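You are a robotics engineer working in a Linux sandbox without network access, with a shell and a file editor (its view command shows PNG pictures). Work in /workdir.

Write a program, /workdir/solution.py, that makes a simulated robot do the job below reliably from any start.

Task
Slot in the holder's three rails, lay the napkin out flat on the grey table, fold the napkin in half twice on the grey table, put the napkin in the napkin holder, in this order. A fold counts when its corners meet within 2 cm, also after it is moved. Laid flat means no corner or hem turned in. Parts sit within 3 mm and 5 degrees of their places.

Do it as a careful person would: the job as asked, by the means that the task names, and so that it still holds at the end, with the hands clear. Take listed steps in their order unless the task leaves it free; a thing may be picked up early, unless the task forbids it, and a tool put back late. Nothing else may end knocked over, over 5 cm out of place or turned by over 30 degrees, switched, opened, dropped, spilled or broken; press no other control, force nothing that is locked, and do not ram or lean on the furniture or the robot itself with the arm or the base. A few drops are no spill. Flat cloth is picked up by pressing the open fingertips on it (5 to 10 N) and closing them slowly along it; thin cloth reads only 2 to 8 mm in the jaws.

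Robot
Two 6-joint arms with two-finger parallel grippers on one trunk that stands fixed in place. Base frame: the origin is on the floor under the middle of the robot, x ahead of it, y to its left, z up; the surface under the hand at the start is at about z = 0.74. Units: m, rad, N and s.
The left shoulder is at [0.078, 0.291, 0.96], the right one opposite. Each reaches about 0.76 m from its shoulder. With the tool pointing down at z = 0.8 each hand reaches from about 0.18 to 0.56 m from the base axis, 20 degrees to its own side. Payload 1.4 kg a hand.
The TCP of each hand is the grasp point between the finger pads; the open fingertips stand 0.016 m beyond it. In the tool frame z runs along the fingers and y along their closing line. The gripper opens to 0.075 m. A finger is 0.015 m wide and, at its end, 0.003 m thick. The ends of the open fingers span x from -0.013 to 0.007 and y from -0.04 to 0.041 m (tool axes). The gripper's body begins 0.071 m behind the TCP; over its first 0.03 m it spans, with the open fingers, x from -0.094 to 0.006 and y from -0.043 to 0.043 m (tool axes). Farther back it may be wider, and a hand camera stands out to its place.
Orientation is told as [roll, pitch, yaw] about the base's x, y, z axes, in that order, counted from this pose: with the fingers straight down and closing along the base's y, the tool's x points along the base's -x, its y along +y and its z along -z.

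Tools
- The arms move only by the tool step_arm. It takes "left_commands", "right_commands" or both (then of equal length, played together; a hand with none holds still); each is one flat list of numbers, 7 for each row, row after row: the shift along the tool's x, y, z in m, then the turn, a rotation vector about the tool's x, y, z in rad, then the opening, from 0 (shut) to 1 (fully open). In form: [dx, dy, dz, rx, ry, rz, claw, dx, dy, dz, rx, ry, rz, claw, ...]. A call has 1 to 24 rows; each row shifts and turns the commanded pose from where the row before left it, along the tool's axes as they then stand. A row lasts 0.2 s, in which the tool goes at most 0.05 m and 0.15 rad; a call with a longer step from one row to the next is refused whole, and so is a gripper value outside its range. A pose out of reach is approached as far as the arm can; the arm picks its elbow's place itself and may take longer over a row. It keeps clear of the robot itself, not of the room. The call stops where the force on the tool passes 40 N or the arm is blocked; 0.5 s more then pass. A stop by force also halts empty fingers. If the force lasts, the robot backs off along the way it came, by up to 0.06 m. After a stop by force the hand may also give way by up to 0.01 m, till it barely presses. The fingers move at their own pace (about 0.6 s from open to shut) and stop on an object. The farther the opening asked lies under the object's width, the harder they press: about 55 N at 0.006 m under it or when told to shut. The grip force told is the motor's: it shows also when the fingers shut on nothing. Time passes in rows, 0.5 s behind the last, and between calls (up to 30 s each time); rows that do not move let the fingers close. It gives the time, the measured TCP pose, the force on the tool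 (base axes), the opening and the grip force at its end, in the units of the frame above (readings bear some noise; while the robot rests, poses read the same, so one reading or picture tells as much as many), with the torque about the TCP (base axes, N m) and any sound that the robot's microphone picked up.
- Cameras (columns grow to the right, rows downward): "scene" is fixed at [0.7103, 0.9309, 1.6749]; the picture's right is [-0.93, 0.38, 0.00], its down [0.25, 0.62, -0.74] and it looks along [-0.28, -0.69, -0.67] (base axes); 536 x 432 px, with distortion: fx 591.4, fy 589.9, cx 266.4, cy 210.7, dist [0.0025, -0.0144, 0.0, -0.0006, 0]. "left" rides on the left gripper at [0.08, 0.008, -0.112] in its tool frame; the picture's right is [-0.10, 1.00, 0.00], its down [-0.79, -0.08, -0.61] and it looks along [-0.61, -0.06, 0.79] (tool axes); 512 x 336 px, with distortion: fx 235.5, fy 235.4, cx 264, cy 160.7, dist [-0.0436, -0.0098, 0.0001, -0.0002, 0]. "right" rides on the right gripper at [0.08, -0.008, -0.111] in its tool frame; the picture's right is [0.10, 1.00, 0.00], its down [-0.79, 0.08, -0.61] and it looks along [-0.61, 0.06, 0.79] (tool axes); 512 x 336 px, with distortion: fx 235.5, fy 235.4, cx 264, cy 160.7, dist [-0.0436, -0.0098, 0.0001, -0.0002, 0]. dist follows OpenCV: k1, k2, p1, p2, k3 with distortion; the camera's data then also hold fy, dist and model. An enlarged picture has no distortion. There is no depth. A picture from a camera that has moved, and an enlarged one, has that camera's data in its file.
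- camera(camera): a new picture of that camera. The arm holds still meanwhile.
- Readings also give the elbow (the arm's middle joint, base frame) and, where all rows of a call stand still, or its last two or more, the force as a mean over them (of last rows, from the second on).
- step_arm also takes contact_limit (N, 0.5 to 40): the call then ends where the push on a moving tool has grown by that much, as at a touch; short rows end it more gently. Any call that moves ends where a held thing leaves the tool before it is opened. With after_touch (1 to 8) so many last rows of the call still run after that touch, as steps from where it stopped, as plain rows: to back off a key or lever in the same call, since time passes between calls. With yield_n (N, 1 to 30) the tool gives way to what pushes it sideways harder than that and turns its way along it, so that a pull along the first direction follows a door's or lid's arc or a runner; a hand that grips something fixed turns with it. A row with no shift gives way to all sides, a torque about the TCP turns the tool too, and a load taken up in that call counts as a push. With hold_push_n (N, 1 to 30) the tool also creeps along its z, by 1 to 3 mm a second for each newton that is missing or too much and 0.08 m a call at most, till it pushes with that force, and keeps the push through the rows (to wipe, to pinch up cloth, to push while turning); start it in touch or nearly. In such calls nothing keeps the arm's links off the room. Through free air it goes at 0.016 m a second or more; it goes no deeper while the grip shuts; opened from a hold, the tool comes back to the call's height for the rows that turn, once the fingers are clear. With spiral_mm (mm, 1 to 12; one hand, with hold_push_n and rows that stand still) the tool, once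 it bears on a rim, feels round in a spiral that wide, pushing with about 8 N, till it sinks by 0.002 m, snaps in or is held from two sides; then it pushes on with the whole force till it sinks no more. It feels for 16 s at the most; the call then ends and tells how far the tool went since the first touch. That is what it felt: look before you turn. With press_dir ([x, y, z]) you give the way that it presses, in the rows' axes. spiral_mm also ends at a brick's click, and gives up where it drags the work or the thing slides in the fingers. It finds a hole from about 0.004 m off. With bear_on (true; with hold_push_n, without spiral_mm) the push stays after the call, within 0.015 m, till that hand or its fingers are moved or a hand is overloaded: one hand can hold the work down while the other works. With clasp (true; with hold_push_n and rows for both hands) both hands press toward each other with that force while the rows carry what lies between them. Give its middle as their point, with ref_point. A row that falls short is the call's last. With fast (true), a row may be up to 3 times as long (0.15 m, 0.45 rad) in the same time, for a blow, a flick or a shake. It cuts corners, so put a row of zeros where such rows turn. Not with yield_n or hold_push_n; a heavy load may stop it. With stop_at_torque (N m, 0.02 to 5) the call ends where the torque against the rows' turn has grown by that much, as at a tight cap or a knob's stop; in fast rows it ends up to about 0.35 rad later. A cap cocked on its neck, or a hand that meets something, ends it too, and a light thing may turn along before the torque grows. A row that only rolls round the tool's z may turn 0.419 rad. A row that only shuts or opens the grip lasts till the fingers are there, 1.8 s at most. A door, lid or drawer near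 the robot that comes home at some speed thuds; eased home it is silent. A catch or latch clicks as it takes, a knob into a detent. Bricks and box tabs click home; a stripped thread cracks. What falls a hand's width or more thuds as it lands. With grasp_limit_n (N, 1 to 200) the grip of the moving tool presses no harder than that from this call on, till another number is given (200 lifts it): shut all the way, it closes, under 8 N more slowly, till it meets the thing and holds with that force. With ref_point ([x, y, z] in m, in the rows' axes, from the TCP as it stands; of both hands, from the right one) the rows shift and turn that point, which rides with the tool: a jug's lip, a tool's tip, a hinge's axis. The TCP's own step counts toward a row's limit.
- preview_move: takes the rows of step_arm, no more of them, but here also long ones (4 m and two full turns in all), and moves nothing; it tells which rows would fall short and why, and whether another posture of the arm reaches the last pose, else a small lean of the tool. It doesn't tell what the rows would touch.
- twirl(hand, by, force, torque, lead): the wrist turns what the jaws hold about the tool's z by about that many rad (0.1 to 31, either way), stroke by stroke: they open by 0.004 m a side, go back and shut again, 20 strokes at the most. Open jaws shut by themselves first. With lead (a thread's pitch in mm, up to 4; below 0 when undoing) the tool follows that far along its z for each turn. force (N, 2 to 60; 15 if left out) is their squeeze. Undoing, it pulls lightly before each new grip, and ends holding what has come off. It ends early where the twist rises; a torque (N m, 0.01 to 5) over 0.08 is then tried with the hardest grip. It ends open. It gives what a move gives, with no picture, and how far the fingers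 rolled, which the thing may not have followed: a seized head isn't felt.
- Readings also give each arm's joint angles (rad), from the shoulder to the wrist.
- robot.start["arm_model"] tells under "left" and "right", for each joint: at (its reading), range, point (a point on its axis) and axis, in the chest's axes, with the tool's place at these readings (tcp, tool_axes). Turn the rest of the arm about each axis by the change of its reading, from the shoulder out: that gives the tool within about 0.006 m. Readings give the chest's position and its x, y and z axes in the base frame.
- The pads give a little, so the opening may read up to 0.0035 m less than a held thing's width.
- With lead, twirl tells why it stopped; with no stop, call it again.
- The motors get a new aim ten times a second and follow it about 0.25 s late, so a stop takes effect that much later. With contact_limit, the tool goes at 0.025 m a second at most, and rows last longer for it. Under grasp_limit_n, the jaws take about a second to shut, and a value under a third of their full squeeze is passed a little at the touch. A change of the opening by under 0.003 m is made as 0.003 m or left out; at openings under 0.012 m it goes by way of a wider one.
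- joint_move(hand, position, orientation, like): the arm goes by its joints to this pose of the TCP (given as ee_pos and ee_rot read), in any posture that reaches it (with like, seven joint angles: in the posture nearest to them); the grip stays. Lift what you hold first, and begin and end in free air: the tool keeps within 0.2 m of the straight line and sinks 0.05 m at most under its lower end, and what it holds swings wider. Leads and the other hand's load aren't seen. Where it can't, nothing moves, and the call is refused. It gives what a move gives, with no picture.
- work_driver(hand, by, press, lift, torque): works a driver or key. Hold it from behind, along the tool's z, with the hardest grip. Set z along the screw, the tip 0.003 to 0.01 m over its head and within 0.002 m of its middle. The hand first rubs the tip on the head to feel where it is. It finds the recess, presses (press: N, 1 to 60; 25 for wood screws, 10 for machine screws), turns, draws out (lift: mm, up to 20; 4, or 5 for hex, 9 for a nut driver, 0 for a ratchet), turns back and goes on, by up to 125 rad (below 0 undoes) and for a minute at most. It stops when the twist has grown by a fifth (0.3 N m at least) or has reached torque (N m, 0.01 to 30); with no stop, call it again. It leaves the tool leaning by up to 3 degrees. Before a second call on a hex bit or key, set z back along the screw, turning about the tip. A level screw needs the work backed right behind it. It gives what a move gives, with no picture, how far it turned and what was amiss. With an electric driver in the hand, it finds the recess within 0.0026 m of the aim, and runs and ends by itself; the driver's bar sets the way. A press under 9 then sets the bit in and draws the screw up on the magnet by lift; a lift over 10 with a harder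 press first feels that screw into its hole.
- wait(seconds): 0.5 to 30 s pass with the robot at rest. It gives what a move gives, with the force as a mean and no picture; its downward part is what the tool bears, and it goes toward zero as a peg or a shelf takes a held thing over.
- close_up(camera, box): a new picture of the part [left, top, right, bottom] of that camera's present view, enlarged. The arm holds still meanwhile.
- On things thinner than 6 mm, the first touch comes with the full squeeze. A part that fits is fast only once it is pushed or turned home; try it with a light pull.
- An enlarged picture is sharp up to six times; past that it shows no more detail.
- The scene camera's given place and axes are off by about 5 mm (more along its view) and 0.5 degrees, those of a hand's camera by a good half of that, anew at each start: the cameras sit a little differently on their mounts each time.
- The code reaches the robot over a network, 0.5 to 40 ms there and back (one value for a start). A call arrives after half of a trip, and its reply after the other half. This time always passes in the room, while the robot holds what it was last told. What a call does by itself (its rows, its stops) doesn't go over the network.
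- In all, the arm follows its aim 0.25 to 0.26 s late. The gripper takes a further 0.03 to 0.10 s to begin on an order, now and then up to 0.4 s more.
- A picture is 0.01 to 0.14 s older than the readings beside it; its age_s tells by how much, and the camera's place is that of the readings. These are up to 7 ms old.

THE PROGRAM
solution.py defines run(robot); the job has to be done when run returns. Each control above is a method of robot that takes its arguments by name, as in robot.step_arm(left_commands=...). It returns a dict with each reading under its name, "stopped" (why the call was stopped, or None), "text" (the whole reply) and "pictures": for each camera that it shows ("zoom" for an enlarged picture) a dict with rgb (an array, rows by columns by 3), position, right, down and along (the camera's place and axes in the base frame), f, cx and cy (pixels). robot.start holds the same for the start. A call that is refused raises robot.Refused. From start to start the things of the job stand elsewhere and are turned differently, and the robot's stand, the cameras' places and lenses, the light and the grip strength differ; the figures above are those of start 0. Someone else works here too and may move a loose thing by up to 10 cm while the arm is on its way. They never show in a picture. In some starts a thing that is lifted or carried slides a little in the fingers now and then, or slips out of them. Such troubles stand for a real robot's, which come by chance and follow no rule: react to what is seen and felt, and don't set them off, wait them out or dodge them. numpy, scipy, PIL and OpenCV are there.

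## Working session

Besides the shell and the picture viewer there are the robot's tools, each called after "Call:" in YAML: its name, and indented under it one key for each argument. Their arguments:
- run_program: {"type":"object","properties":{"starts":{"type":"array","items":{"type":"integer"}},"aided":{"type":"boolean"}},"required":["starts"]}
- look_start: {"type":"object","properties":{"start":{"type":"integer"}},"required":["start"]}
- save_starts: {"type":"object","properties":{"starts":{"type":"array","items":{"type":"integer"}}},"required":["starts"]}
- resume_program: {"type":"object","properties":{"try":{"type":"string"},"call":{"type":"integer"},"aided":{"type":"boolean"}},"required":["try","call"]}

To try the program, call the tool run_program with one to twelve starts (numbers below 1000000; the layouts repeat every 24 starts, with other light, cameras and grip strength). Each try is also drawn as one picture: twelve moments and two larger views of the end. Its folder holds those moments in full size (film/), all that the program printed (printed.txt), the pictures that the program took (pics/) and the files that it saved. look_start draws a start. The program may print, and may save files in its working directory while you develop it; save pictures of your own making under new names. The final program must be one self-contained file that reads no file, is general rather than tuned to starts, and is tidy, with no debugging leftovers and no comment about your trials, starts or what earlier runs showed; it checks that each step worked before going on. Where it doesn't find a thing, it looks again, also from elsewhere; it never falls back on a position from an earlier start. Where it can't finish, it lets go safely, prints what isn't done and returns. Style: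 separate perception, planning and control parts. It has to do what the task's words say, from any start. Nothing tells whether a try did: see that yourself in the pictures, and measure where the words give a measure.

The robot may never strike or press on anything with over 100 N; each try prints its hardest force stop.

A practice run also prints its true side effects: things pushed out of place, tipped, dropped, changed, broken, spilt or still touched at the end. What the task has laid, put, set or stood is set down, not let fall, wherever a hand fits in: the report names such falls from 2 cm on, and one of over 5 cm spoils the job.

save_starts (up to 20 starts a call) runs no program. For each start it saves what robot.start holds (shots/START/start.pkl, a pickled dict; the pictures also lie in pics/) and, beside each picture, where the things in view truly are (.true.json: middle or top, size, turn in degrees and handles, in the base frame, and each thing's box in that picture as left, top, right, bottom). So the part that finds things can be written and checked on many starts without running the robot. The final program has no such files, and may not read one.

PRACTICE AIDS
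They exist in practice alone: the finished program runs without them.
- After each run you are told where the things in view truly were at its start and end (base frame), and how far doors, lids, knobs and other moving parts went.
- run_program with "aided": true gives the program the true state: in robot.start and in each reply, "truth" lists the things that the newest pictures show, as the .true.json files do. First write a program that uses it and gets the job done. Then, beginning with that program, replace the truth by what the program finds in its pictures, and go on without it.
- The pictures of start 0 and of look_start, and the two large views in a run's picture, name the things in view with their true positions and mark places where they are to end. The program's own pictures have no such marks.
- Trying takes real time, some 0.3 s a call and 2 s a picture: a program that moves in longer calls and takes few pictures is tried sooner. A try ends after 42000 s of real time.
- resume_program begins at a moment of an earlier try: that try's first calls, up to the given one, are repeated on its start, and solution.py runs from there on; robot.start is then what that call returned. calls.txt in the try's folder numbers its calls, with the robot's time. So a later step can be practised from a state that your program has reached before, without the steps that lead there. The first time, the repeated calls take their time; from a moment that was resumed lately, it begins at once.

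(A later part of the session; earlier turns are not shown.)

View /workdir/view/a.png

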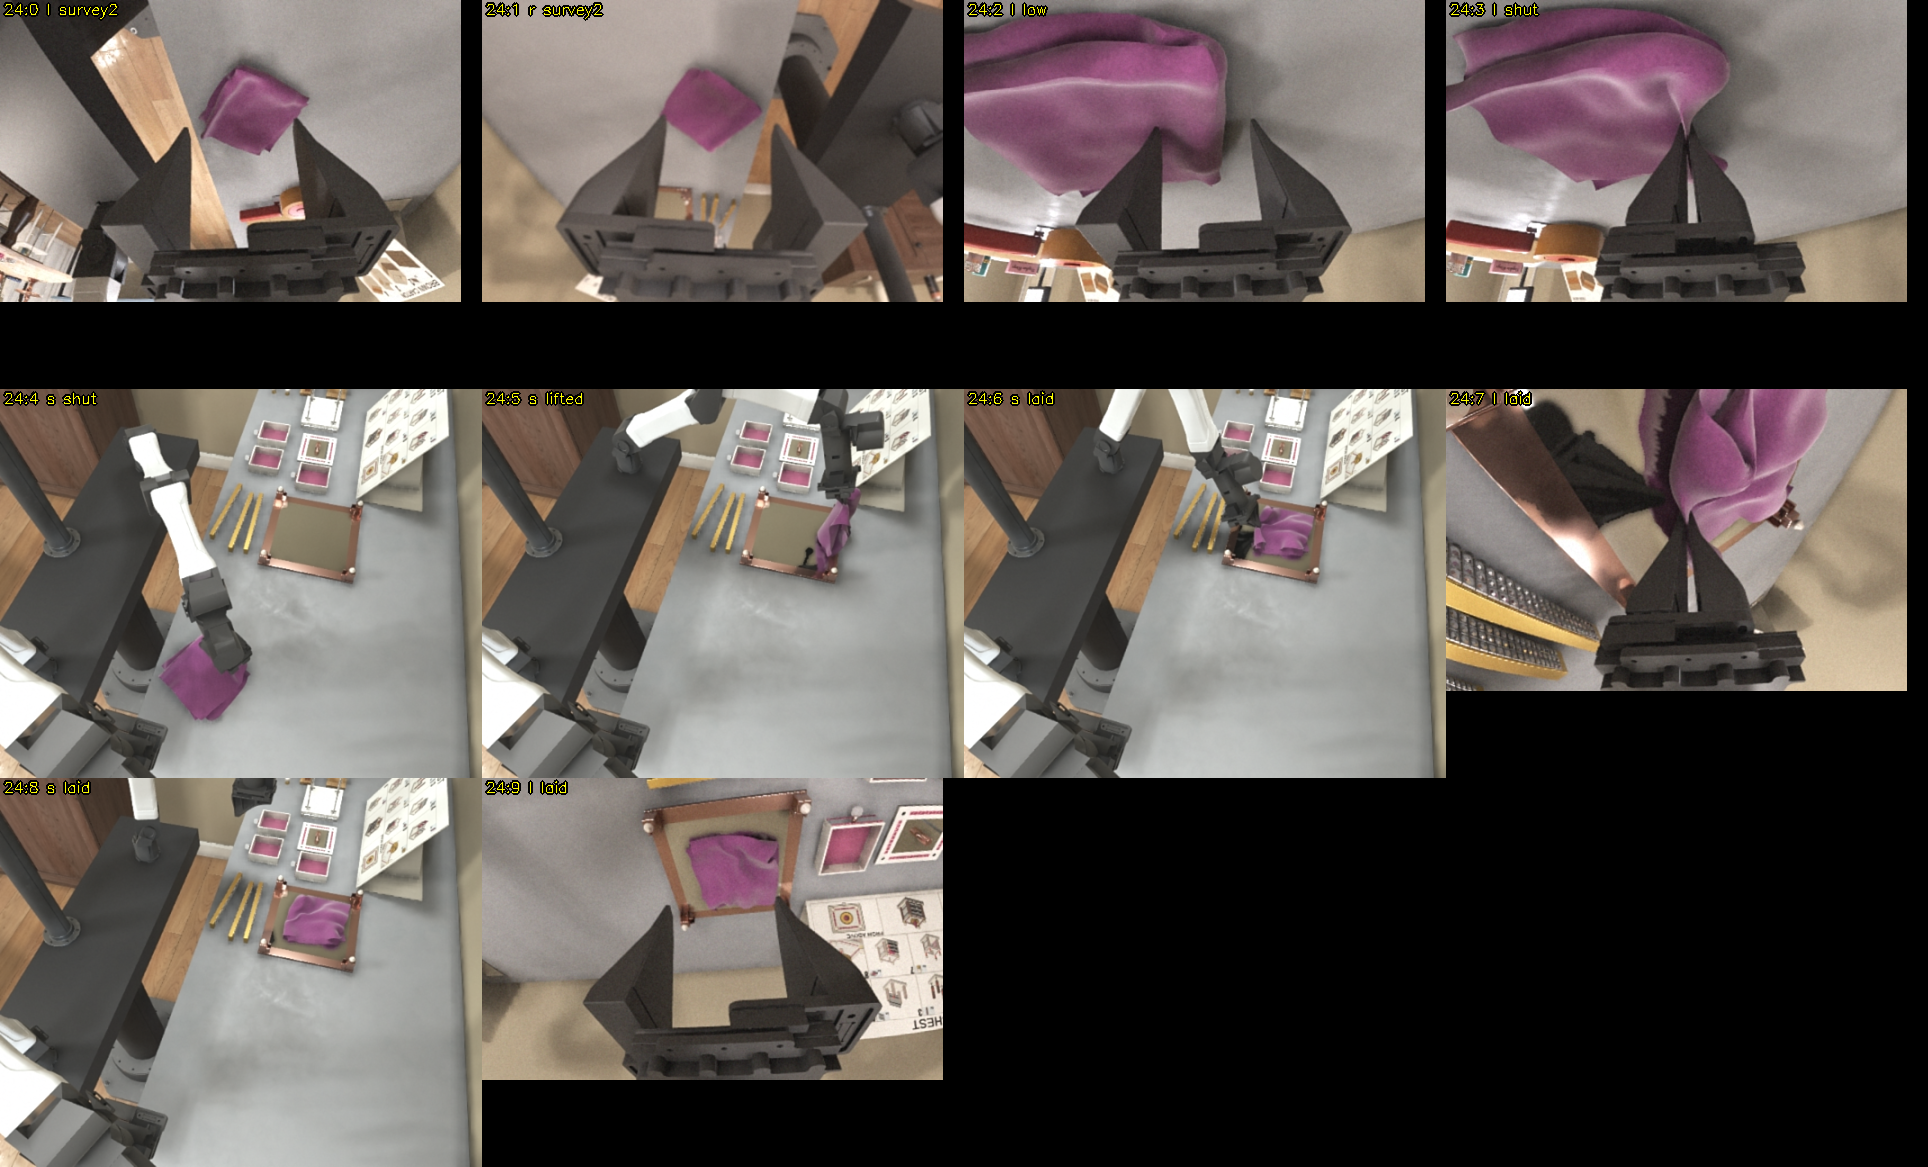

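```bash
cd /workdir && ls && wc -l parts/*
```

```text
an1.py
an10.py
an11.py
an12.py
an13.py
an14.py
an2.py
an3.py
an4.py
an5.py
an6.py
an7.py
an8.py
an9.py
build.py
coll.pkl
crop.py
e1.py
ed.py
err.pkl
err2.pkl
exp.py
expc.py
grid.py
lg.sh
lib.py
lying.pkl
parts
pics
pin.py
plan.py
rt.py
runs
sheet.py
shots
solution.py
st.py
start0
t1.py
t10.py
t11.py
t12.py
t13.py
t14.py
t15.py
t16.py
t17.py
t18.py
t2.py
t3.py
t4.py
t5.py
t6.py
t7.py
t8.py
t9.py
view
    18 parts/base0.py
    93 parts/dev.py
    33 parts/p00_head.py
    54 parts/p05_dev.py
    91 parts/p10_geometry.py
   180 parts/p20_view.py
   100 parts/p22_holder.py
    93 parts/p24_calibration.py
   116 parts/p26_rails.py
   105 parts/p30_napkin.py
    66 parts/p32_sheet.py
   102 parts/p40_kin.py
    89 parts/p42_poses.py
   134 parts/p44_grips.py
    97 parts/p46_slots.py
   240 parts/p60_control.py
   120 parts/p70_job.py
   115 parts/p72_cloth.py
   119 parts/p74_spread.py
   229 parts/p76_rails.py
    77 parts/p78_fold.py
  2271 total
```

```bash
cd /workdir && cat parts/p00* parts/p05* parts/p10*
```

```text
"""Builds the napkin holder, spreads the napkin, folds it twice and puts it in the holder."""

import copy

import cv2
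import numpy as np
from scipy import ndimage
from scipy.spatial.transform import Rotation

HANDS = ("left", "right")
TABLE_Z = 0.74
NEAREST_X = 0.21
STAND_FRONT, STAND_Z, STAND_HALF = 0.16, 0.82, 0.03

# The holder, measured from the middle of its underside.
BASE_HALF, BASE_TOP = 0.127, 0.008
MIRROR_HALF = 0.104
POST_AT, POST_HALF, POST_TOP = 0.115, 0.010, 0.038
CHEEK_TOP = 0.0275
PEARL_Z, PEARL_RADIUS = 0.0445, 0.007
PEARLS = np.array([[x, y, PEARL_Z] for x in (-POST_AT, POST_AT) for y in (-POST_AT, POST_AT)])

RAIL_LENGTH, RAIL_WIDTH, RAIL_HEIGHT = 0.208, 0.012, 0.024
RAIL_HALF = np.array([RAIL_LENGTH, RAIL_WIDTH, RAIL_HEIGHT]) / 2
LYING_HALF = RAIL_HALF[[0, 2, 1]]
DEBUG = {}  #DEV

JAW_TRAVEL = 0.075
FINGERTIP = np.array([-0.003, 0.0, 0.016])
FINGER_SHAPE = ((0.005, 0, 0.016), (0.005, 0.003, 0.016), (-0.010, 0, 0.016), (0.015, 0.016, -0.05),
                (0.017, 0.019, -0.069), (-0.05, 0, -0.069), (0.0, 0.019, -0.075))

NAPKIN_SIDE = 0.33
import sys, os, time, pickle  #DEV
np.set_printoptions(precision=4, suppress=True, linewidth=190)  #DEV
DEV = dict(pics=[], t0=time.time(), file=None, truth=None, tag='')  #DEV
def log(*a):  #DEV
    if DEV['file'] is None: DEV['file'] = open('log.txt', 'a', buffering=1) if '/runs/' in os.getcwd() else sys.stdout  #DEV
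    print(*a, file=DEV['file'])  #DEV
def record(rig, camera, picture, reply, view):  #DEV
    watch()  #DEV
    DEV['truth'] = reply.get('truth', DEV['truth']); n = len(DEV['pics']); DEV['pics'].append(n)  #DEV
    os.makedirs('rec', exist_ok=True)  #DEV
    pic = dict(picture); pic['rgb'] = cv2.imencode('.png', picture['rgb'][..., ::-1])[1]  #DEV
    pickle.dump(dict(pic=pic, cam=camera, tag=DEV['tag'], grey=rig.grey[camera], truth=reply.get('truth'), fingers=np.packbits(view.fingers), cal=(view.pose.p, view.pose.R), tools={h: (a.pose.p, a.pose.R) for h, a in rig.arms.items()}, qs={h: a.q for h, a in rig.arms.items()}, lead={h: a.lead for h, a in rig.arms.items()}, lag={h: a.aim_q - a.q for h, a in rig.arms.items()}, r={k: v for k, v in rig.reply.items() if k not in ('pictures', 'text', 'truth')}), open(f'rec/{n:03d}.pkl', 'wb'))  #DEV
    log(f'  pic {n} {camera} {DEV["tag"]}')  #DEV
def trace(rig, chunks):  #DEV
    watch()  #DEV
    for l in rig.reply['text'].splitlines():  #DEV
        if not l.startswith(('left_', 'right_', 'time_s', 'chest', 'left joints allow', 'right joints allow', 'truth', 'stops so far')): log('    TEXT', l[:300])  #DEV
    for a, c in chunks.items(): log(f"    t={rig.reply['time_s']:.1f} real={time.time()-DEV['t0']:.0f} {a.name[0]} n={len(c)} tip={(a.tip*1000).round(1)} miss={(a.miss*1000).round(1)} rot={np.degrees(rotvec(a.goal.R@a.pose.R.T)).round(1)} lag={((a.aim_q-a.q)*1000).round(0)} F={rig.reply[a.name+'_wrist_force']} w={a.width} gf={a.squeeze} {rig.reply['stopped'] or ''}")  #DEV
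def truth(name): return [t for t in DEV['truth'] if t['name'] == name]  #DEV
def start_number(): return int(os.getcwd().split('start')[-1].split('_')[0])  #DEV
DEV['limit'] = 1500  #DEV
def watch():  #DEV
    if '/runs/' in os.getcwd() and time.time() - DEV['t0'] > DEV['limit']: raise KeyboardInterrupt('watchdog')  #DEV
class Counted:  #DEV
    def __init__(s, robot, n=0): s.r = robot; s.start = robot.start; s.Refused = robot.Refused; DEV['calls'] = n  #DEV
    def __getattr__(s, k):  #DEV
        def f(**kw): r = getattr(s.r, k)(**kw); DEV['calls'] += 1; return r  #DEV
        return f  #DEV
def checkpoint(b, name, **extra):  #DEV
    c = b.calibration; d = dict(start=b.rig.robot.start, calls=DEV['calls'], state=c.state, spread=c.spread, reply={k: v for k, v in b.rig.reply.items() if k != 'pictures'}, slotted=[(p.p, p.R) for p in b.slotted], extra=extra, arms={h: {k: getattr(a, k) for k in ('aim_q', 'goal_q', 'lead', 'push', 'opening', 'motors')} for h, a in b.rig.arms.items()})  #DEV
    pickle.dump(d, open(f'ck_{name}.pkl', 'wb')); log('CHECKPOINT', name, 'call', DEV['calls'])  #DEV
def restore(cls, robot, file):  #DEV
    DEV['t0'] = time.time(); d = pickle.load(open(file, 'rb')); r = Counted(robot, d['calls']); r.start = d['start']; b = cls(r)  #DEV
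    b.calibration = c = Calibration(b.arms, Pose()); c.state, c.spread = d['state'], d['spread']; b.rig.read(d['reply']); b.slotted = [Pose(*p) for p in d['slotted']]  #DEV
    for h, a in b.rig.arms.items():  #DEV
        a.__dict__.update(d['arms'][h]); a.calibrate(c.state[c.part[a]][:6], c.state[c.part[a]][6:])  #DEV
    return b, d['extra']  #DEV
def napkin_truth(tag=''):  #DEV
    for t in (truth('napkin') if DEV['truth'] else [])[:1]:  #DEV
        oc = np.array(t['own_corners']); log('NAPKIN', tag, 'open', t['lies_open'], 'top', t['top_z'], (oc * 1000).round().astype(int).tolist(), 'sides', (np.linalg.norm(oc - np.roll(oc, 1, 0), axis=1) * 1000).round())  #DEV
def rail_truth(rail, holder):  #DEV
    if not DEV['truth']: return  #DEV
    H = [t for t in truth('napkin holder') if 'centre' in t]; R = truth('rhinestone rail')  #DEV
    if not H or not R: return log('    truth: none')  #DEV
    H = flat_pose(at_height(H[0]['centre'], TABLE_Z), np.radians(H[0]['yaw'] + 90)); mine = holder.inverse() @ rail  #DEV
    t = min(R, key=lambda t: norm(H.inverse() @ t['centre'] - mine.p))  #DEV
    log('    truth: rail', ((H.inverse() @ t['centre']) * 1000).round(), 'yaw', t['yaw'], 'tilt', t['tilt'], t['foot_top_z'], 'believed', (mine.p * 1000).round(1), round(np.degrees(mine.yaw), 1), 'holder', H.p[:2], round(np.degrees(H.yaw)))  #DEV
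def rails_truth():  #DEV
    H = [t for t in truth('napkin holder') if 'centre' in t] if DEV['truth'] else []  #DEV
    if not H: return None  #DEV
    H = flat_pose(at_height(H[0]['centre'], TABLE_Z), np.radians(H[0]['yaw'] + 90))  #DEV
    return [((H.inverse() @ t['centre']) * 1000).round().astype(int).tolist() + [t['tilt']] for t in truth('rhinestone rail')]  #DEV
def peep(rig, tag, arms):  #DEV
    if DEV.get('peep') or not arms: DEV['tag'] = tag; [rig.look(c) for c in [a.name for a in arms] or ['scene']]  #DEV


# =============================================================================
# Geometry
# =============================================================================

UP = np.array([0.0, 0.0, 1.0])
FINGERS_DOWN = np.diag([-1.0, 1.0, -1.0])


def unit(v):
    v = np.asarray(v, float)
    return v / max(np.linalg.norm(v), 1e-12)


def norm(v):
    return float(np.linalg.norm(v))


def rot(vector):
    return cv2.Rodrigues(np.asarray(vector, float).reshape(3, 1))[0]


def rotvec(matrix):
    sine = np.array([matrix[2, 1] - matrix[1, 2], matrix[0, 2] - matrix[2, 0], matrix[1, 0] - matrix[0, 1]]) / 2
    angle = np.arctan2(norm(sine), (np.trace(matrix) - 1) / 2)
    return unit(sine) * angle if angle < 3 else Rotation.from_matrix(matrix).as_rotvec()


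def heading(v):
    return float(np.arctan2(v[1], v[0]))


def direction(angle):
    return np.array([np.cos(angle), np.sin(angle), 0.0])


def wrap(angle, period=2 * np.pi):
    return (angle + period / 2) % period - period / 2


def at_height(point, z):
    return np.array([point[0], point[1], z], float)


class Pose:
    """A rigid frame: origin p and axes R (columns)."""

    def __init__(self, p=(0.0, 0.0, 0.0), R=None):
        self.p = np.array(p, float)
        self.R = np.eye(3) if R is None else np.array(R, float)

    def __matmul__(self, other):
        if isinstance(other, Pose):
            return Pose(self.R @ other.p + self.p, self.R @ other.R)
        return np.asarray(other, float) @ self.R.T + self.p

    def inverse(self):
        return Pose(-self.R.T @ self.p, self.R.T)

    def shifted(self, shift):
        return Pose(self.p + shift, self.R)

    def turned(self, vector, pivot=None):
        pivot = self.p if pivot is None else pivot
        turn = rot(vector)
        return Pose(pivot + turn @ (self.p - pivot), turn @ self.R)

    def toward(self, other, part):
        return Pose(self.p + part * (other.p - self.p), self.R @ rot(part * rotvec(self.R.T @ other.R)))

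    def error_to(self, other):
        """The shift and the turn, in base axes, that lead to another frame."""
        return np.r_[other.p - self.p, rotvec(other.R @ self.R.T)]

    def gap(self, other):
        """Distance and angle to another frame."""
        return norm(other.p - self.p), norm(rotvec(self.R.T @ other.R))

    @property
    def yaw(self):
        return heading(self.R[:, 0])


def flat_pose(point, yaw):
    return Pose(point, rot(yaw * UP))


def tool_axes(yaw, lean=(0.0, 0.0)):
    """Fingers down and turned by yaw, then leaning toward the level vector lean by its length."""
    return rot([lean[1], -lean[0], 0.0]) @ rot(yaw * UP) @ FINGERS_DOWN
```

```bash
cd /workdir && cat parts/p20* parts/p30* parts/p32*
```

```text
# =============================================================================
# Perception: pictures and colours
# =============================================================================

class View:
    """A picture with its camera model. grey is the table's colour in that camera."""

    def __init__(self, picture, grey=None):
        self.rgb = picture["rgb"]
        axes = np.array([picture["right"], picture["down"], picture["along"]], float).T
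        self.pose = Pose(picture["position"], Rotation.from_matrix(axes).as_matrix())
        self.focal = np.array([picture["f"], picture.get("fy", picture["f"])], float)
        self.centre = np.array([picture["cx"], picture["cy"]], float)
        self.dist = np.array(picture.get("dist", np.zeros(5)), float)
        self.size = np.array(self.rgb.shape[1::-1])
        logs = np.log(cv2.GaussianBlur(self.rgb.astype(np.float32), (0, 0), 0.6) + 8)
        red, blue = logs[..., 0] - logs[..., 1], logs[..., 2] - logs[..., 1]
        self.light = logs[..., 1]
        self.grey = self.table_colour(red, blue) if grey is None else grey
        self.red, self.blue = red - np.float32(self.grey[0]), blue - np.float32(self.grey[1])
        self.light = self.light - np.float32(self.grey[2])
        self.fingers = np.zeros(self.light.shape, bool)

    def mark_fingers(self, tool, width):
        """Marks what the gripper that carries the camera hides."""
        parts = [[[0.018, y, z] for y in np.linspace(-0.052, 0.052, 5) for z in (-0.067, -0.1)]]
        parts += [[[x, side * (width / 2 + y), z] for x, y, z in FINGER_SHAPE] for side in (-1, 1)]
        parts = [parts[0], parts[1] + parts[2]] if width < 0.02 else parts
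        mask = np.zeros(self.light.shape, np.uint8)
        for part in parts:
            cv2.fillConvexPoly(mask, cv2.convexHull(self.project(tool @ part).astype(np.int32)), 1)
        margin = 2 * int(0.022 * self.focal[0]) + 1
        self.fingers = cv2.dilate(mask, cv2.getStructuringElement(cv2.MORPH_ELLIPSE, (margin, margin))) > 0

    def mark_balls(self, balls):
        """Marks what balls, rows of x, y, z and radius, may hide."""
        mask = self.fingers.astype(np.uint8)
        for centre, radius in zip(balls[:, :3], balls[:, 3] + 0.018):
            depth = (centre - self.pose.p) @ self.pose.R[:, 2]
            if depth > 0.5 * norm(centre - self.pose.p):
                cv2.circle(mask, tuple(int(v) for v in self.project(centre)), int(self.focal[0] * radius / depth), 1, -1)
        self.fingers = mask > 0

    def table_colour(self, red, blue):
        """The commonest colour where the table in front of the robot must lie."""
        x, y = np.meshgrid(np.linspace(0.28, 0.72, 45), np.linspace(-0.55, 0.55, 110))
        pixels = self.project(np.c_[x.ravel(), y.ravel(), np.full(x.size, TABLE_Z)])
        u, v = np.round(pixels[self.shows(pixels)]).astype(int).T
        colours = np.c_[red[v, u], blue[v, u], self.light[v, u]]
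        colours = colours[(np.abs(colours[:, :2]).max(axis=1) < 0.25) & (colours[:, 2] > 4.45)
                          & (self.rgb[v, u].max(axis=1) < 245)]
        if len(colours) < 20:
            return np.array([0.0, 0.0, 5.0])
        trials = colours[::max(1, len(colours) // 150)]
        near = np.abs(trials[:, None, :2] - colours[None, :, :2]).max(axis=2) < 0.02
        return np.median(colours[near[near.sum(axis=1).argmax()]], axis=0)

    def placed(self, pose):
        """The same picture, taken to be seen from another camera pose."""
        other = copy.copy(self)
        other.pose = pose
        return other

    def project(self, points):
        local = (np.asarray(points, float) - self.pose.p) @ self.pose.R
        x, y = (local[..., i] / np.maximum(local[..., 2], 1e-4) for i in (0, 1))
        k1, k2, p1, p2 = self.dist[:4]
        r2 = np.minimum(x * x + y * y, 2.2)
        scale = 1 + k1 * r2 + k2 * r2 * r2
        bent = np.stack([x * scale + 2 * p1 * x * y + p2 * (r2 + 2 * x * x),
                         y * scale + 2 * p2 * x * y + p1 * (r2 + 2 * y * y)], axis=-1)
        return np.clip(bent * self.focal + self.centre, -1e4, 1e4)

    def rays(self, pixels):
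        bent = (np.asarray(pixels, float) - self.centre) / self.focal
        straight = bent
        for _ in range(6):
            r2 = (straight ** 2).sum(axis=-1, keepdims=True)
            straight = bent / (1 + self.dist[0] * r2 + self.dist[1] * r2 * r2)
        return np.concatenate([straight, np.ones_like(straight[..., :1])], axis=-1) @ self.pose.R.T

    def on_level(self, pixels, z):
        rays = self.rays(pixels)
        return self.pose.p + rays * ((z - self.pose.p[2]) / np.minimum(rays[..., 2:], -1e-3))

    def shows(self, pixels, margin=1):
        return ((pixels >= margin) & (pixels <= self.size - 1 - margin)).all(axis=-1)

    def sample(self, image, pixels):
        """Values of an image of this view at the pixels; 0 outside."""
        pixels = np.asarray(pixels, np.float32)
        grid = pixels if pixels.ndim == 3 else pixels.reshape(-1, 1, 2)
        values = cv2.remap(image.astype(np.float32, copy=False), grid, None, cv2.INTER_LINEAR)
        return values.reshape(pixels.shape[:-1])

    @property
    def purple(self):
        return np.minimum(self.red, self.blue * 1.3)

    @property
    def gold(self):
        return np.maximum(-self.blue - 0.5 * np.maximum(self.red, 0), 0) * (self.red > -0.08)

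    @property
    def brass(self):
        """High on a rail's top, whether that shows gold or glares white."""
        return self.gold + self.light

    @property
    def glitter(self):
        return cv2.GaussianBlur(np.abs(self.light - cv2.GaussianBlur(self.light, (0, 0), 1.6)), (0, 0), 1.2)

    @property
    def copper(self):
        return np.clip(self.red, -0.05, 0.3) * (self.blue < 0.1) * (self.blue > -0.4) * np.minimum(np.exp(self.light + 0.7), 1)


class Chart:
    """A level grid over the table: rows along x, columns along y."""

    def __init__(self, low, high, cell):
        self.low, self.cell = np.array(low[:2], float), cell
        self.shape = tuple(np.ceil((np.array(high[:2]) - self.low) / cell).astype(int) + 1)

    def points(self, z):
        return self.point(np.moveaxis(np.indices(self.shape), 0, -1), z)

    def point(self, index, z):
        xy = self.low + self.cell * np.asarray(index, float)
        return np.concatenate([xy, np.full_like(xy[..., :1], z)], axis=-1)

    def index(self, points):
        return (np.asarray(points, float)[..., :2] - self.low) / self.cell

    def draw(self, view, image, z):
        return view.sample(image, view.project(self.points(z)))


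def find_steps(view, image, points, along, toward, reach, least):
    """Looks across model edges for the image's rise in the direction toward.

    Gives the pixels found, the edges' normals in the picture, and which of them count."""
    pixels = view.project(points)
    tangent = view.project(points + 1e-3 * along) - pixels
    tangent /= np.maximum(np.linalg.norm(tangent, axis=1, keepdims=True), 1e-9)
    normal = tangent[:, ::-1] * [1, -1]
    normal *= np.where(((view.project(points + 1e-3 * toward) - pixels) * normal).sum(axis=1) < 0, -1, 1)[:, None]
    offsets = np.arange(-reach - 3, reach + 3.01, 0.5)
    lines = pixels[:, None] + offsets[None, :, None] * normal[:, None]
    profile = sum(view.sample(image, lines + side * tangent[:, None]) for side in (-1.5, 0, 1.5)) / 3
    rise = ndimage.gaussian_filter1d(profile, 2.0, axis=1, order=1)[:, 5:-5] * 6
    best = (rise * (1 - 0.3 * (offsets[5:-5] / (reach + 1)) ** 2))[:, 1:-1].argmax(axis=1) + 1
    before, peak, after = (rise[np.arange(len(best)), best + i] for i in (-1, 0, 1))
    fine = np.clip(0.5 * (before - after) / np.minimum(before - 2 * peak + after, -1e-6), -1, 1)
    found = pixels + (offsets[5:-5][best] + 0.5 * fine)[:, None] * normal
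    return found, normal, view.shows(found, 4) & view.shows(pixels, 4) & (peak > least)


def fit_edges(view, frame, points, found, normal, guess, slack, pivot, scale):
    """Moves a frame so that its points fall on the edges found.

    slack tells how far it may well be from the guess (shift, then turn about the pivot).
    Gives the frame, the errors in pixels and the fit's covariance for errors of one pixel."""
    def pose_of(v):
        return guess.turned(v[3:], pivot).shifted(v[:3])

    def misfit(v):
        return ((view.project(pose_of(v) @ points) - found) * normal).sum(axis=1)

    turn = rotvec(frame.R @ guess.R.T)
    v = np.r_[frame.p - guess.turned(turn, pivot).p, turn]
    for _ in range(6):
        errors = misfit(v)
        slopes = np.array([(misfit(v + 1e-5 * axis) - errors) / 1e-5 for axis in np.eye(6)]).T
        weights = 1 / (1 + (errors / scale) ** 2) ** 2 / max(scale, 1.0) ** 2
        normal_matrix = slopes.T @ (weights[:, None] * slopes) + np.diag(1 / np.square(slack))
        v = v - np.linalg.solve(normal_matrix, slopes.T @ (weights * errors) + v / np.square(slack))
    return pose_of(v), misfit(v), np.linalg.inv(normal_matrix)


# =============================================================================
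# Perception: the napkin
# =============================================================================

TABLE_CHART = Chart((0.1, -0.75), (0.9, 0.5), 0.002)


class Corner:
    """A tip of the napkin's outline. flaw is small where it looks like one of its own corners, lying flat."""

    def __init__(self, point, inward, hems, flaw):
        self.point, self.inward, self.hems, self.flaw = point, inward, hems, flaw


class Sight:
    """What one picture shows of purple cloth, drawn on the table's plan."""

    def __init__(self, view, z=TABLE_Z + 0.001):
        self.view, self.z = view, z
        points = TABLE_CHART.points(z)
        pixels = view.project(points)
        ahead = (points - view.pose.p) @ view.pose.R[:, 2] > 0.6 * np.linalg.norm(points - view.pose.p, axis=-1)
        self.known = ahead & view.shows(pixels, 2) & (view.sample(view.fingers, pixels) == 0)
        self.distance = np.where(self.known, np.linalg.norm(points - view.pose.p, axis=-1), np.inf)
        self.purple = view.sample(view.purple, pixels) * self.known
        self.light = view.sample(view.light, pixels)
        strong = self.purple[self.purple > 0.18]
        self.level = 0.5 * np.median(strong) if strong.size else 0.18
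        cloth = cv2.morphologyEx((self.purple > self.level).astype(np.uint8), cv2.MORPH_OPEN, np.ones((2, 2), np.uint8))
        self.cloth = ndimage.binary_fill_holes(cloth)

    def outline(self, region):
        """Points 1.5 mm apart round the cloth that lies in the region, and which of them are truly seen."""
        labels = ndimage.label(self.cloth)[0]
        counts = np.bincount(labels[region & self.cloth], minlength=1)
        if counts.max() < 100:
            return np.zeros((0, 3)), np.zeros(0, bool)
        piece = labels == counts.argmax()
        near = ndimage.binary_dilation(piece, iterations=2)
        shade = np.where(ndimage.binary_erosion(piece), 2 * self.level, self.purple * near).astype(np.float32)
        fine = cv2.resize(shade, None, fx=3, fy=3, interpolation=cv2.INTER_LINEAR) > self.level
        ring = max(cv2.findContours(fine.astype(np.uint8), cv2.RETR_EXTERNAL, cv2.CHAIN_APPROX_NONE)[0], key=len)
        ring = ndimage.gaussian_filter1d((ring[:, 0, ::-1] - 1) / 3, 2, axis=0, mode="wrap")
        if cv2.contourArea(ring.astype(np.float32), True) < 0:
            ring = ring[::-1]
        run = np.r_[0, np.cumsum(np.linalg.norm(np.diff(ring, axis=0), axis=1))] * TABLE_CHART.cell
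        ring = np.stack([np.interp(np.arange(0, run[-1], 0.0015), run, ring[:, i]) for i in (0, 1)], axis=1)
        seen = ndimage.binary_erosion(self.known, iterations=2)[tuple(np.round(ring).astype(int).T)]
        return TABLE_CHART.point(ring, self.z), seen

    def corners(self, region):
        points, seen = self.outline(region)
        if len(points) < 60:
            return []
        back, on = np.roll(points, 13, axis=0) - points, np.roll(points, -13, axis=0) - points
        angles = np.arctan2(np.cross(on, back)[:, 2], (on * back).sum(axis=1)) % (2 * np.pi)
        tips = (angles == ndimage.minimum_filter1d(angles, 17, mode="wrap")) & (angles < np.radians(152))
        return [self.corner_at(points, i) for i in np.flatnonzero(tips)
                if seen.take(np.arange(i - 12, i + 13), mode="wrap").all()]

    def corner_at(self, points, index):
        """Fits the two hems that meet at this point of the outline."""
        hems, wobble = [], 0.0
        for sign in (1, -1):
            hem = points.take(index + sign * np.arange(3, 19), axis=0, mode="wrap")
            _, spread, axes = np.linalg.svd(hem - hem.mean(axis=0))
            hems.append((hem.mean(axis=0), axes[0] * np.sign(axes[0] @ (hem[-1] - hem[0]))))
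            wobble += spread[1] / 4
        (first, one), (second, two) = hems
        angle, inward = np.arccos(np.clip(one @ two, -1, 1)), unit(one + two)
        meet = first + one * np.linalg.lstsq(np.c_[one, -two], second - first, rcond=None)[0][0]
        blunt = norm(meet - points[index])
        point = meet if blunt < 0.005 else points[index]
        wedge = np.array([point + a * one + b * two for a in np.linspace(0.005, 0.03, 7) for b in np.linspace(0.005, 0.03, 7)])
        shading = ndimage.map_coordinates(self.light, TABLE_CHART.index(wedge).T, order=1).std()
        flaws = np.array([(angle - np.pi / 2) / 0.2, wobble / 0.001, blunt / 0.003, shading / 0.06])
        corner = Corner(point, inward, (one, two), norm(flaws))
        corner.flaws = flaws  #DEV
        return corner


class Napkin:
    """The napkin as several pictures show it together. found is False if none does."""

    def __init__(self, sights, keep_out=None):
        self.sights = sights
        nearest = np.argmin([sight.distance for sight in sights], axis=0)
        known = np.any([sight.known for sight in sights], axis=0)
        cloth = np.take_along_axis(np.array([sight.cloth for sight in sights]), nearest[None], axis=0)[0]
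        labels = ndimage.label(cloth if keep_out is None else cloth & ~keep_out)[0]
        counts = np.bincount(labels[labels > 0], minlength=1)
        self.found = counts.max() * TABLE_CHART.cell ** 2 > 0.004
        if not self.found:
            return
        self.mask = ndimage.binary_fill_holes(labels == counts.argmax())
        self.points = TABLE_CHART.point(np.argwhere(self.mask), TABLE_Z)
        self.centre, self.area = self.points.mean(axis=0), len(self.points) * TABLE_CHART.cell ** 2
        self.unseen = TABLE_CHART.point(np.argwhere(ndimage.binary_dilation(self.mask, iterations=6) & ~known & ~self.mask),
                                        TABLE_Z)
        self.corners = []
        for corner in sorted((c for sight in sights for c in sight.corners(self.mask)), key=lambda c: c.flaw):
            if all(norm(corner.point - other.point) > 0.025 for other in self.corners):
                self.corners.append(corner)


class Sheet:
    """The napkin lying as a rectangle: frame is its middle, half its half sizes."""

    RIM = np.array([point for s in np.linspace(-1, 1, 12, endpoint=False) for point in ((s, -1), (1, s), (-s, 1), (-1, -s))])

    def __init__(self, frame, half):
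        self.frame, self.half = frame, np.array(half, float)

    @classmethod
    def around(cls, napkin, half):
        """The rectangle of these half sizes, the longer one first, that covers the napkin best."""
        box = cv2.boxPoints(cv2.minAreaRect(napkin.points[:, :2].astype(np.float32)))
        longer = max(box[1] - box[0], box[2] - box[1], key=norm)
        period = np.pi / 2 if half[0] == half[1] else np.pi
        return cls(flat_pose(at_height(box.mean(axis=0), TABLE_Z), wrap(heading(longer), period)), half)

    def at(self, u, v):
        """The point at these parts of the half sizes."""
        return self.frame @ [u * self.half[0], v * self.half[1], 0.0]

    def outline_in(self, sight):
        local = self.frame.inverse() @ TABLE_CHART.points(TABLE_Z)
        points, seen = sight.outline((np.abs(local[..., :2]) < self.half + 0.02).all(axis=-1))
        return points[seen]

    def fitted(self, points, give=0.004):
        """The rectangle that fits outline points best. Its half sizes may give by about so much."""
        sheet = self
        for scale in (0.02, 0.01, 0.005, 0.003, 0.003):
            local = (sheet.frame.inverse() @ points)[:, :2]
            axis = (np.abs(local) - sheet.half).argmax(axis=1)
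            normal = np.eye(2)[axis] * np.sign(local)
            errors = (local * normal).sum(axis=1) - sheet.half[axis]
            slopes = np.c_[normal, local[:, 0] * normal[:, 1] - local[:, 1] * normal[:, 0], np.abs(normal)]
            weights = 1 / (1 + (errors / scale) ** 2) / 0.01 ** 2
            firm = 1 / np.square([0.03, 0.03, 0.3, give, give])
            step = np.linalg.solve(slopes.T @ (weights[:, None] * slopes) + np.diag(firm),
                                   slopes.T @ (weights * errors) + firm * np.r_[0, 0, 0, self.half - sheet.half])
            sheet = Sheet(sheet.frame @ flat_pose([step[0], step[1], 0.0], step[2]), sheet.half + step[3:])
        return sheet

    def faults(self, sight, points):
        """How far the cloth's outline strays from each point of the rim; nan where the picture doesn't show."""
        rim = np.array([self.at(u, v) for u, v in self.RIM])
        shown = ndimage.map_coordinates(ndimage.binary_erosion(sight.known, iterations=6), TABLE_CHART.index(rim).T, order=0)
        if len(points) == 0:
            return np.full(len(rim), np.nan)
        gaps = np.linalg.norm(rim[:, None, :2] - points[None, :, :2], axis=-1).min(axis=1)
        return np.where(shown, gaps, np.nan)


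def measure_sheet(napkin, half):
    """The napkin as a rectangle of about these half sizes, and its rim's faults (nan where unseen)."""
    guess, sheets, faults = Sheet.around(napkin, half), [], []
    for sight in napkin.sights:
        points = guess.outline_in(sight)
        if len(points) > 150:
            sheets.append(guess.fitted(points))
            faults.append(sheets[-1].faults(sight, points))
    if not sheets:
        return guess, np.full(len(Sheet.RIM), np.nan)
    turn = np.mean([wrap(sheet.frame.yaw - guess.frame.yaw) for sheet in sheets])
    frame = flat_pose(np.mean([sheet.frame.p for sheet in sheets], axis=0), guess.frame.yaw + turn)
    return Sheet(frame, np.mean([sheet.half for sheet in sheets], axis=0)), np.fmin.reduce(faults)
```

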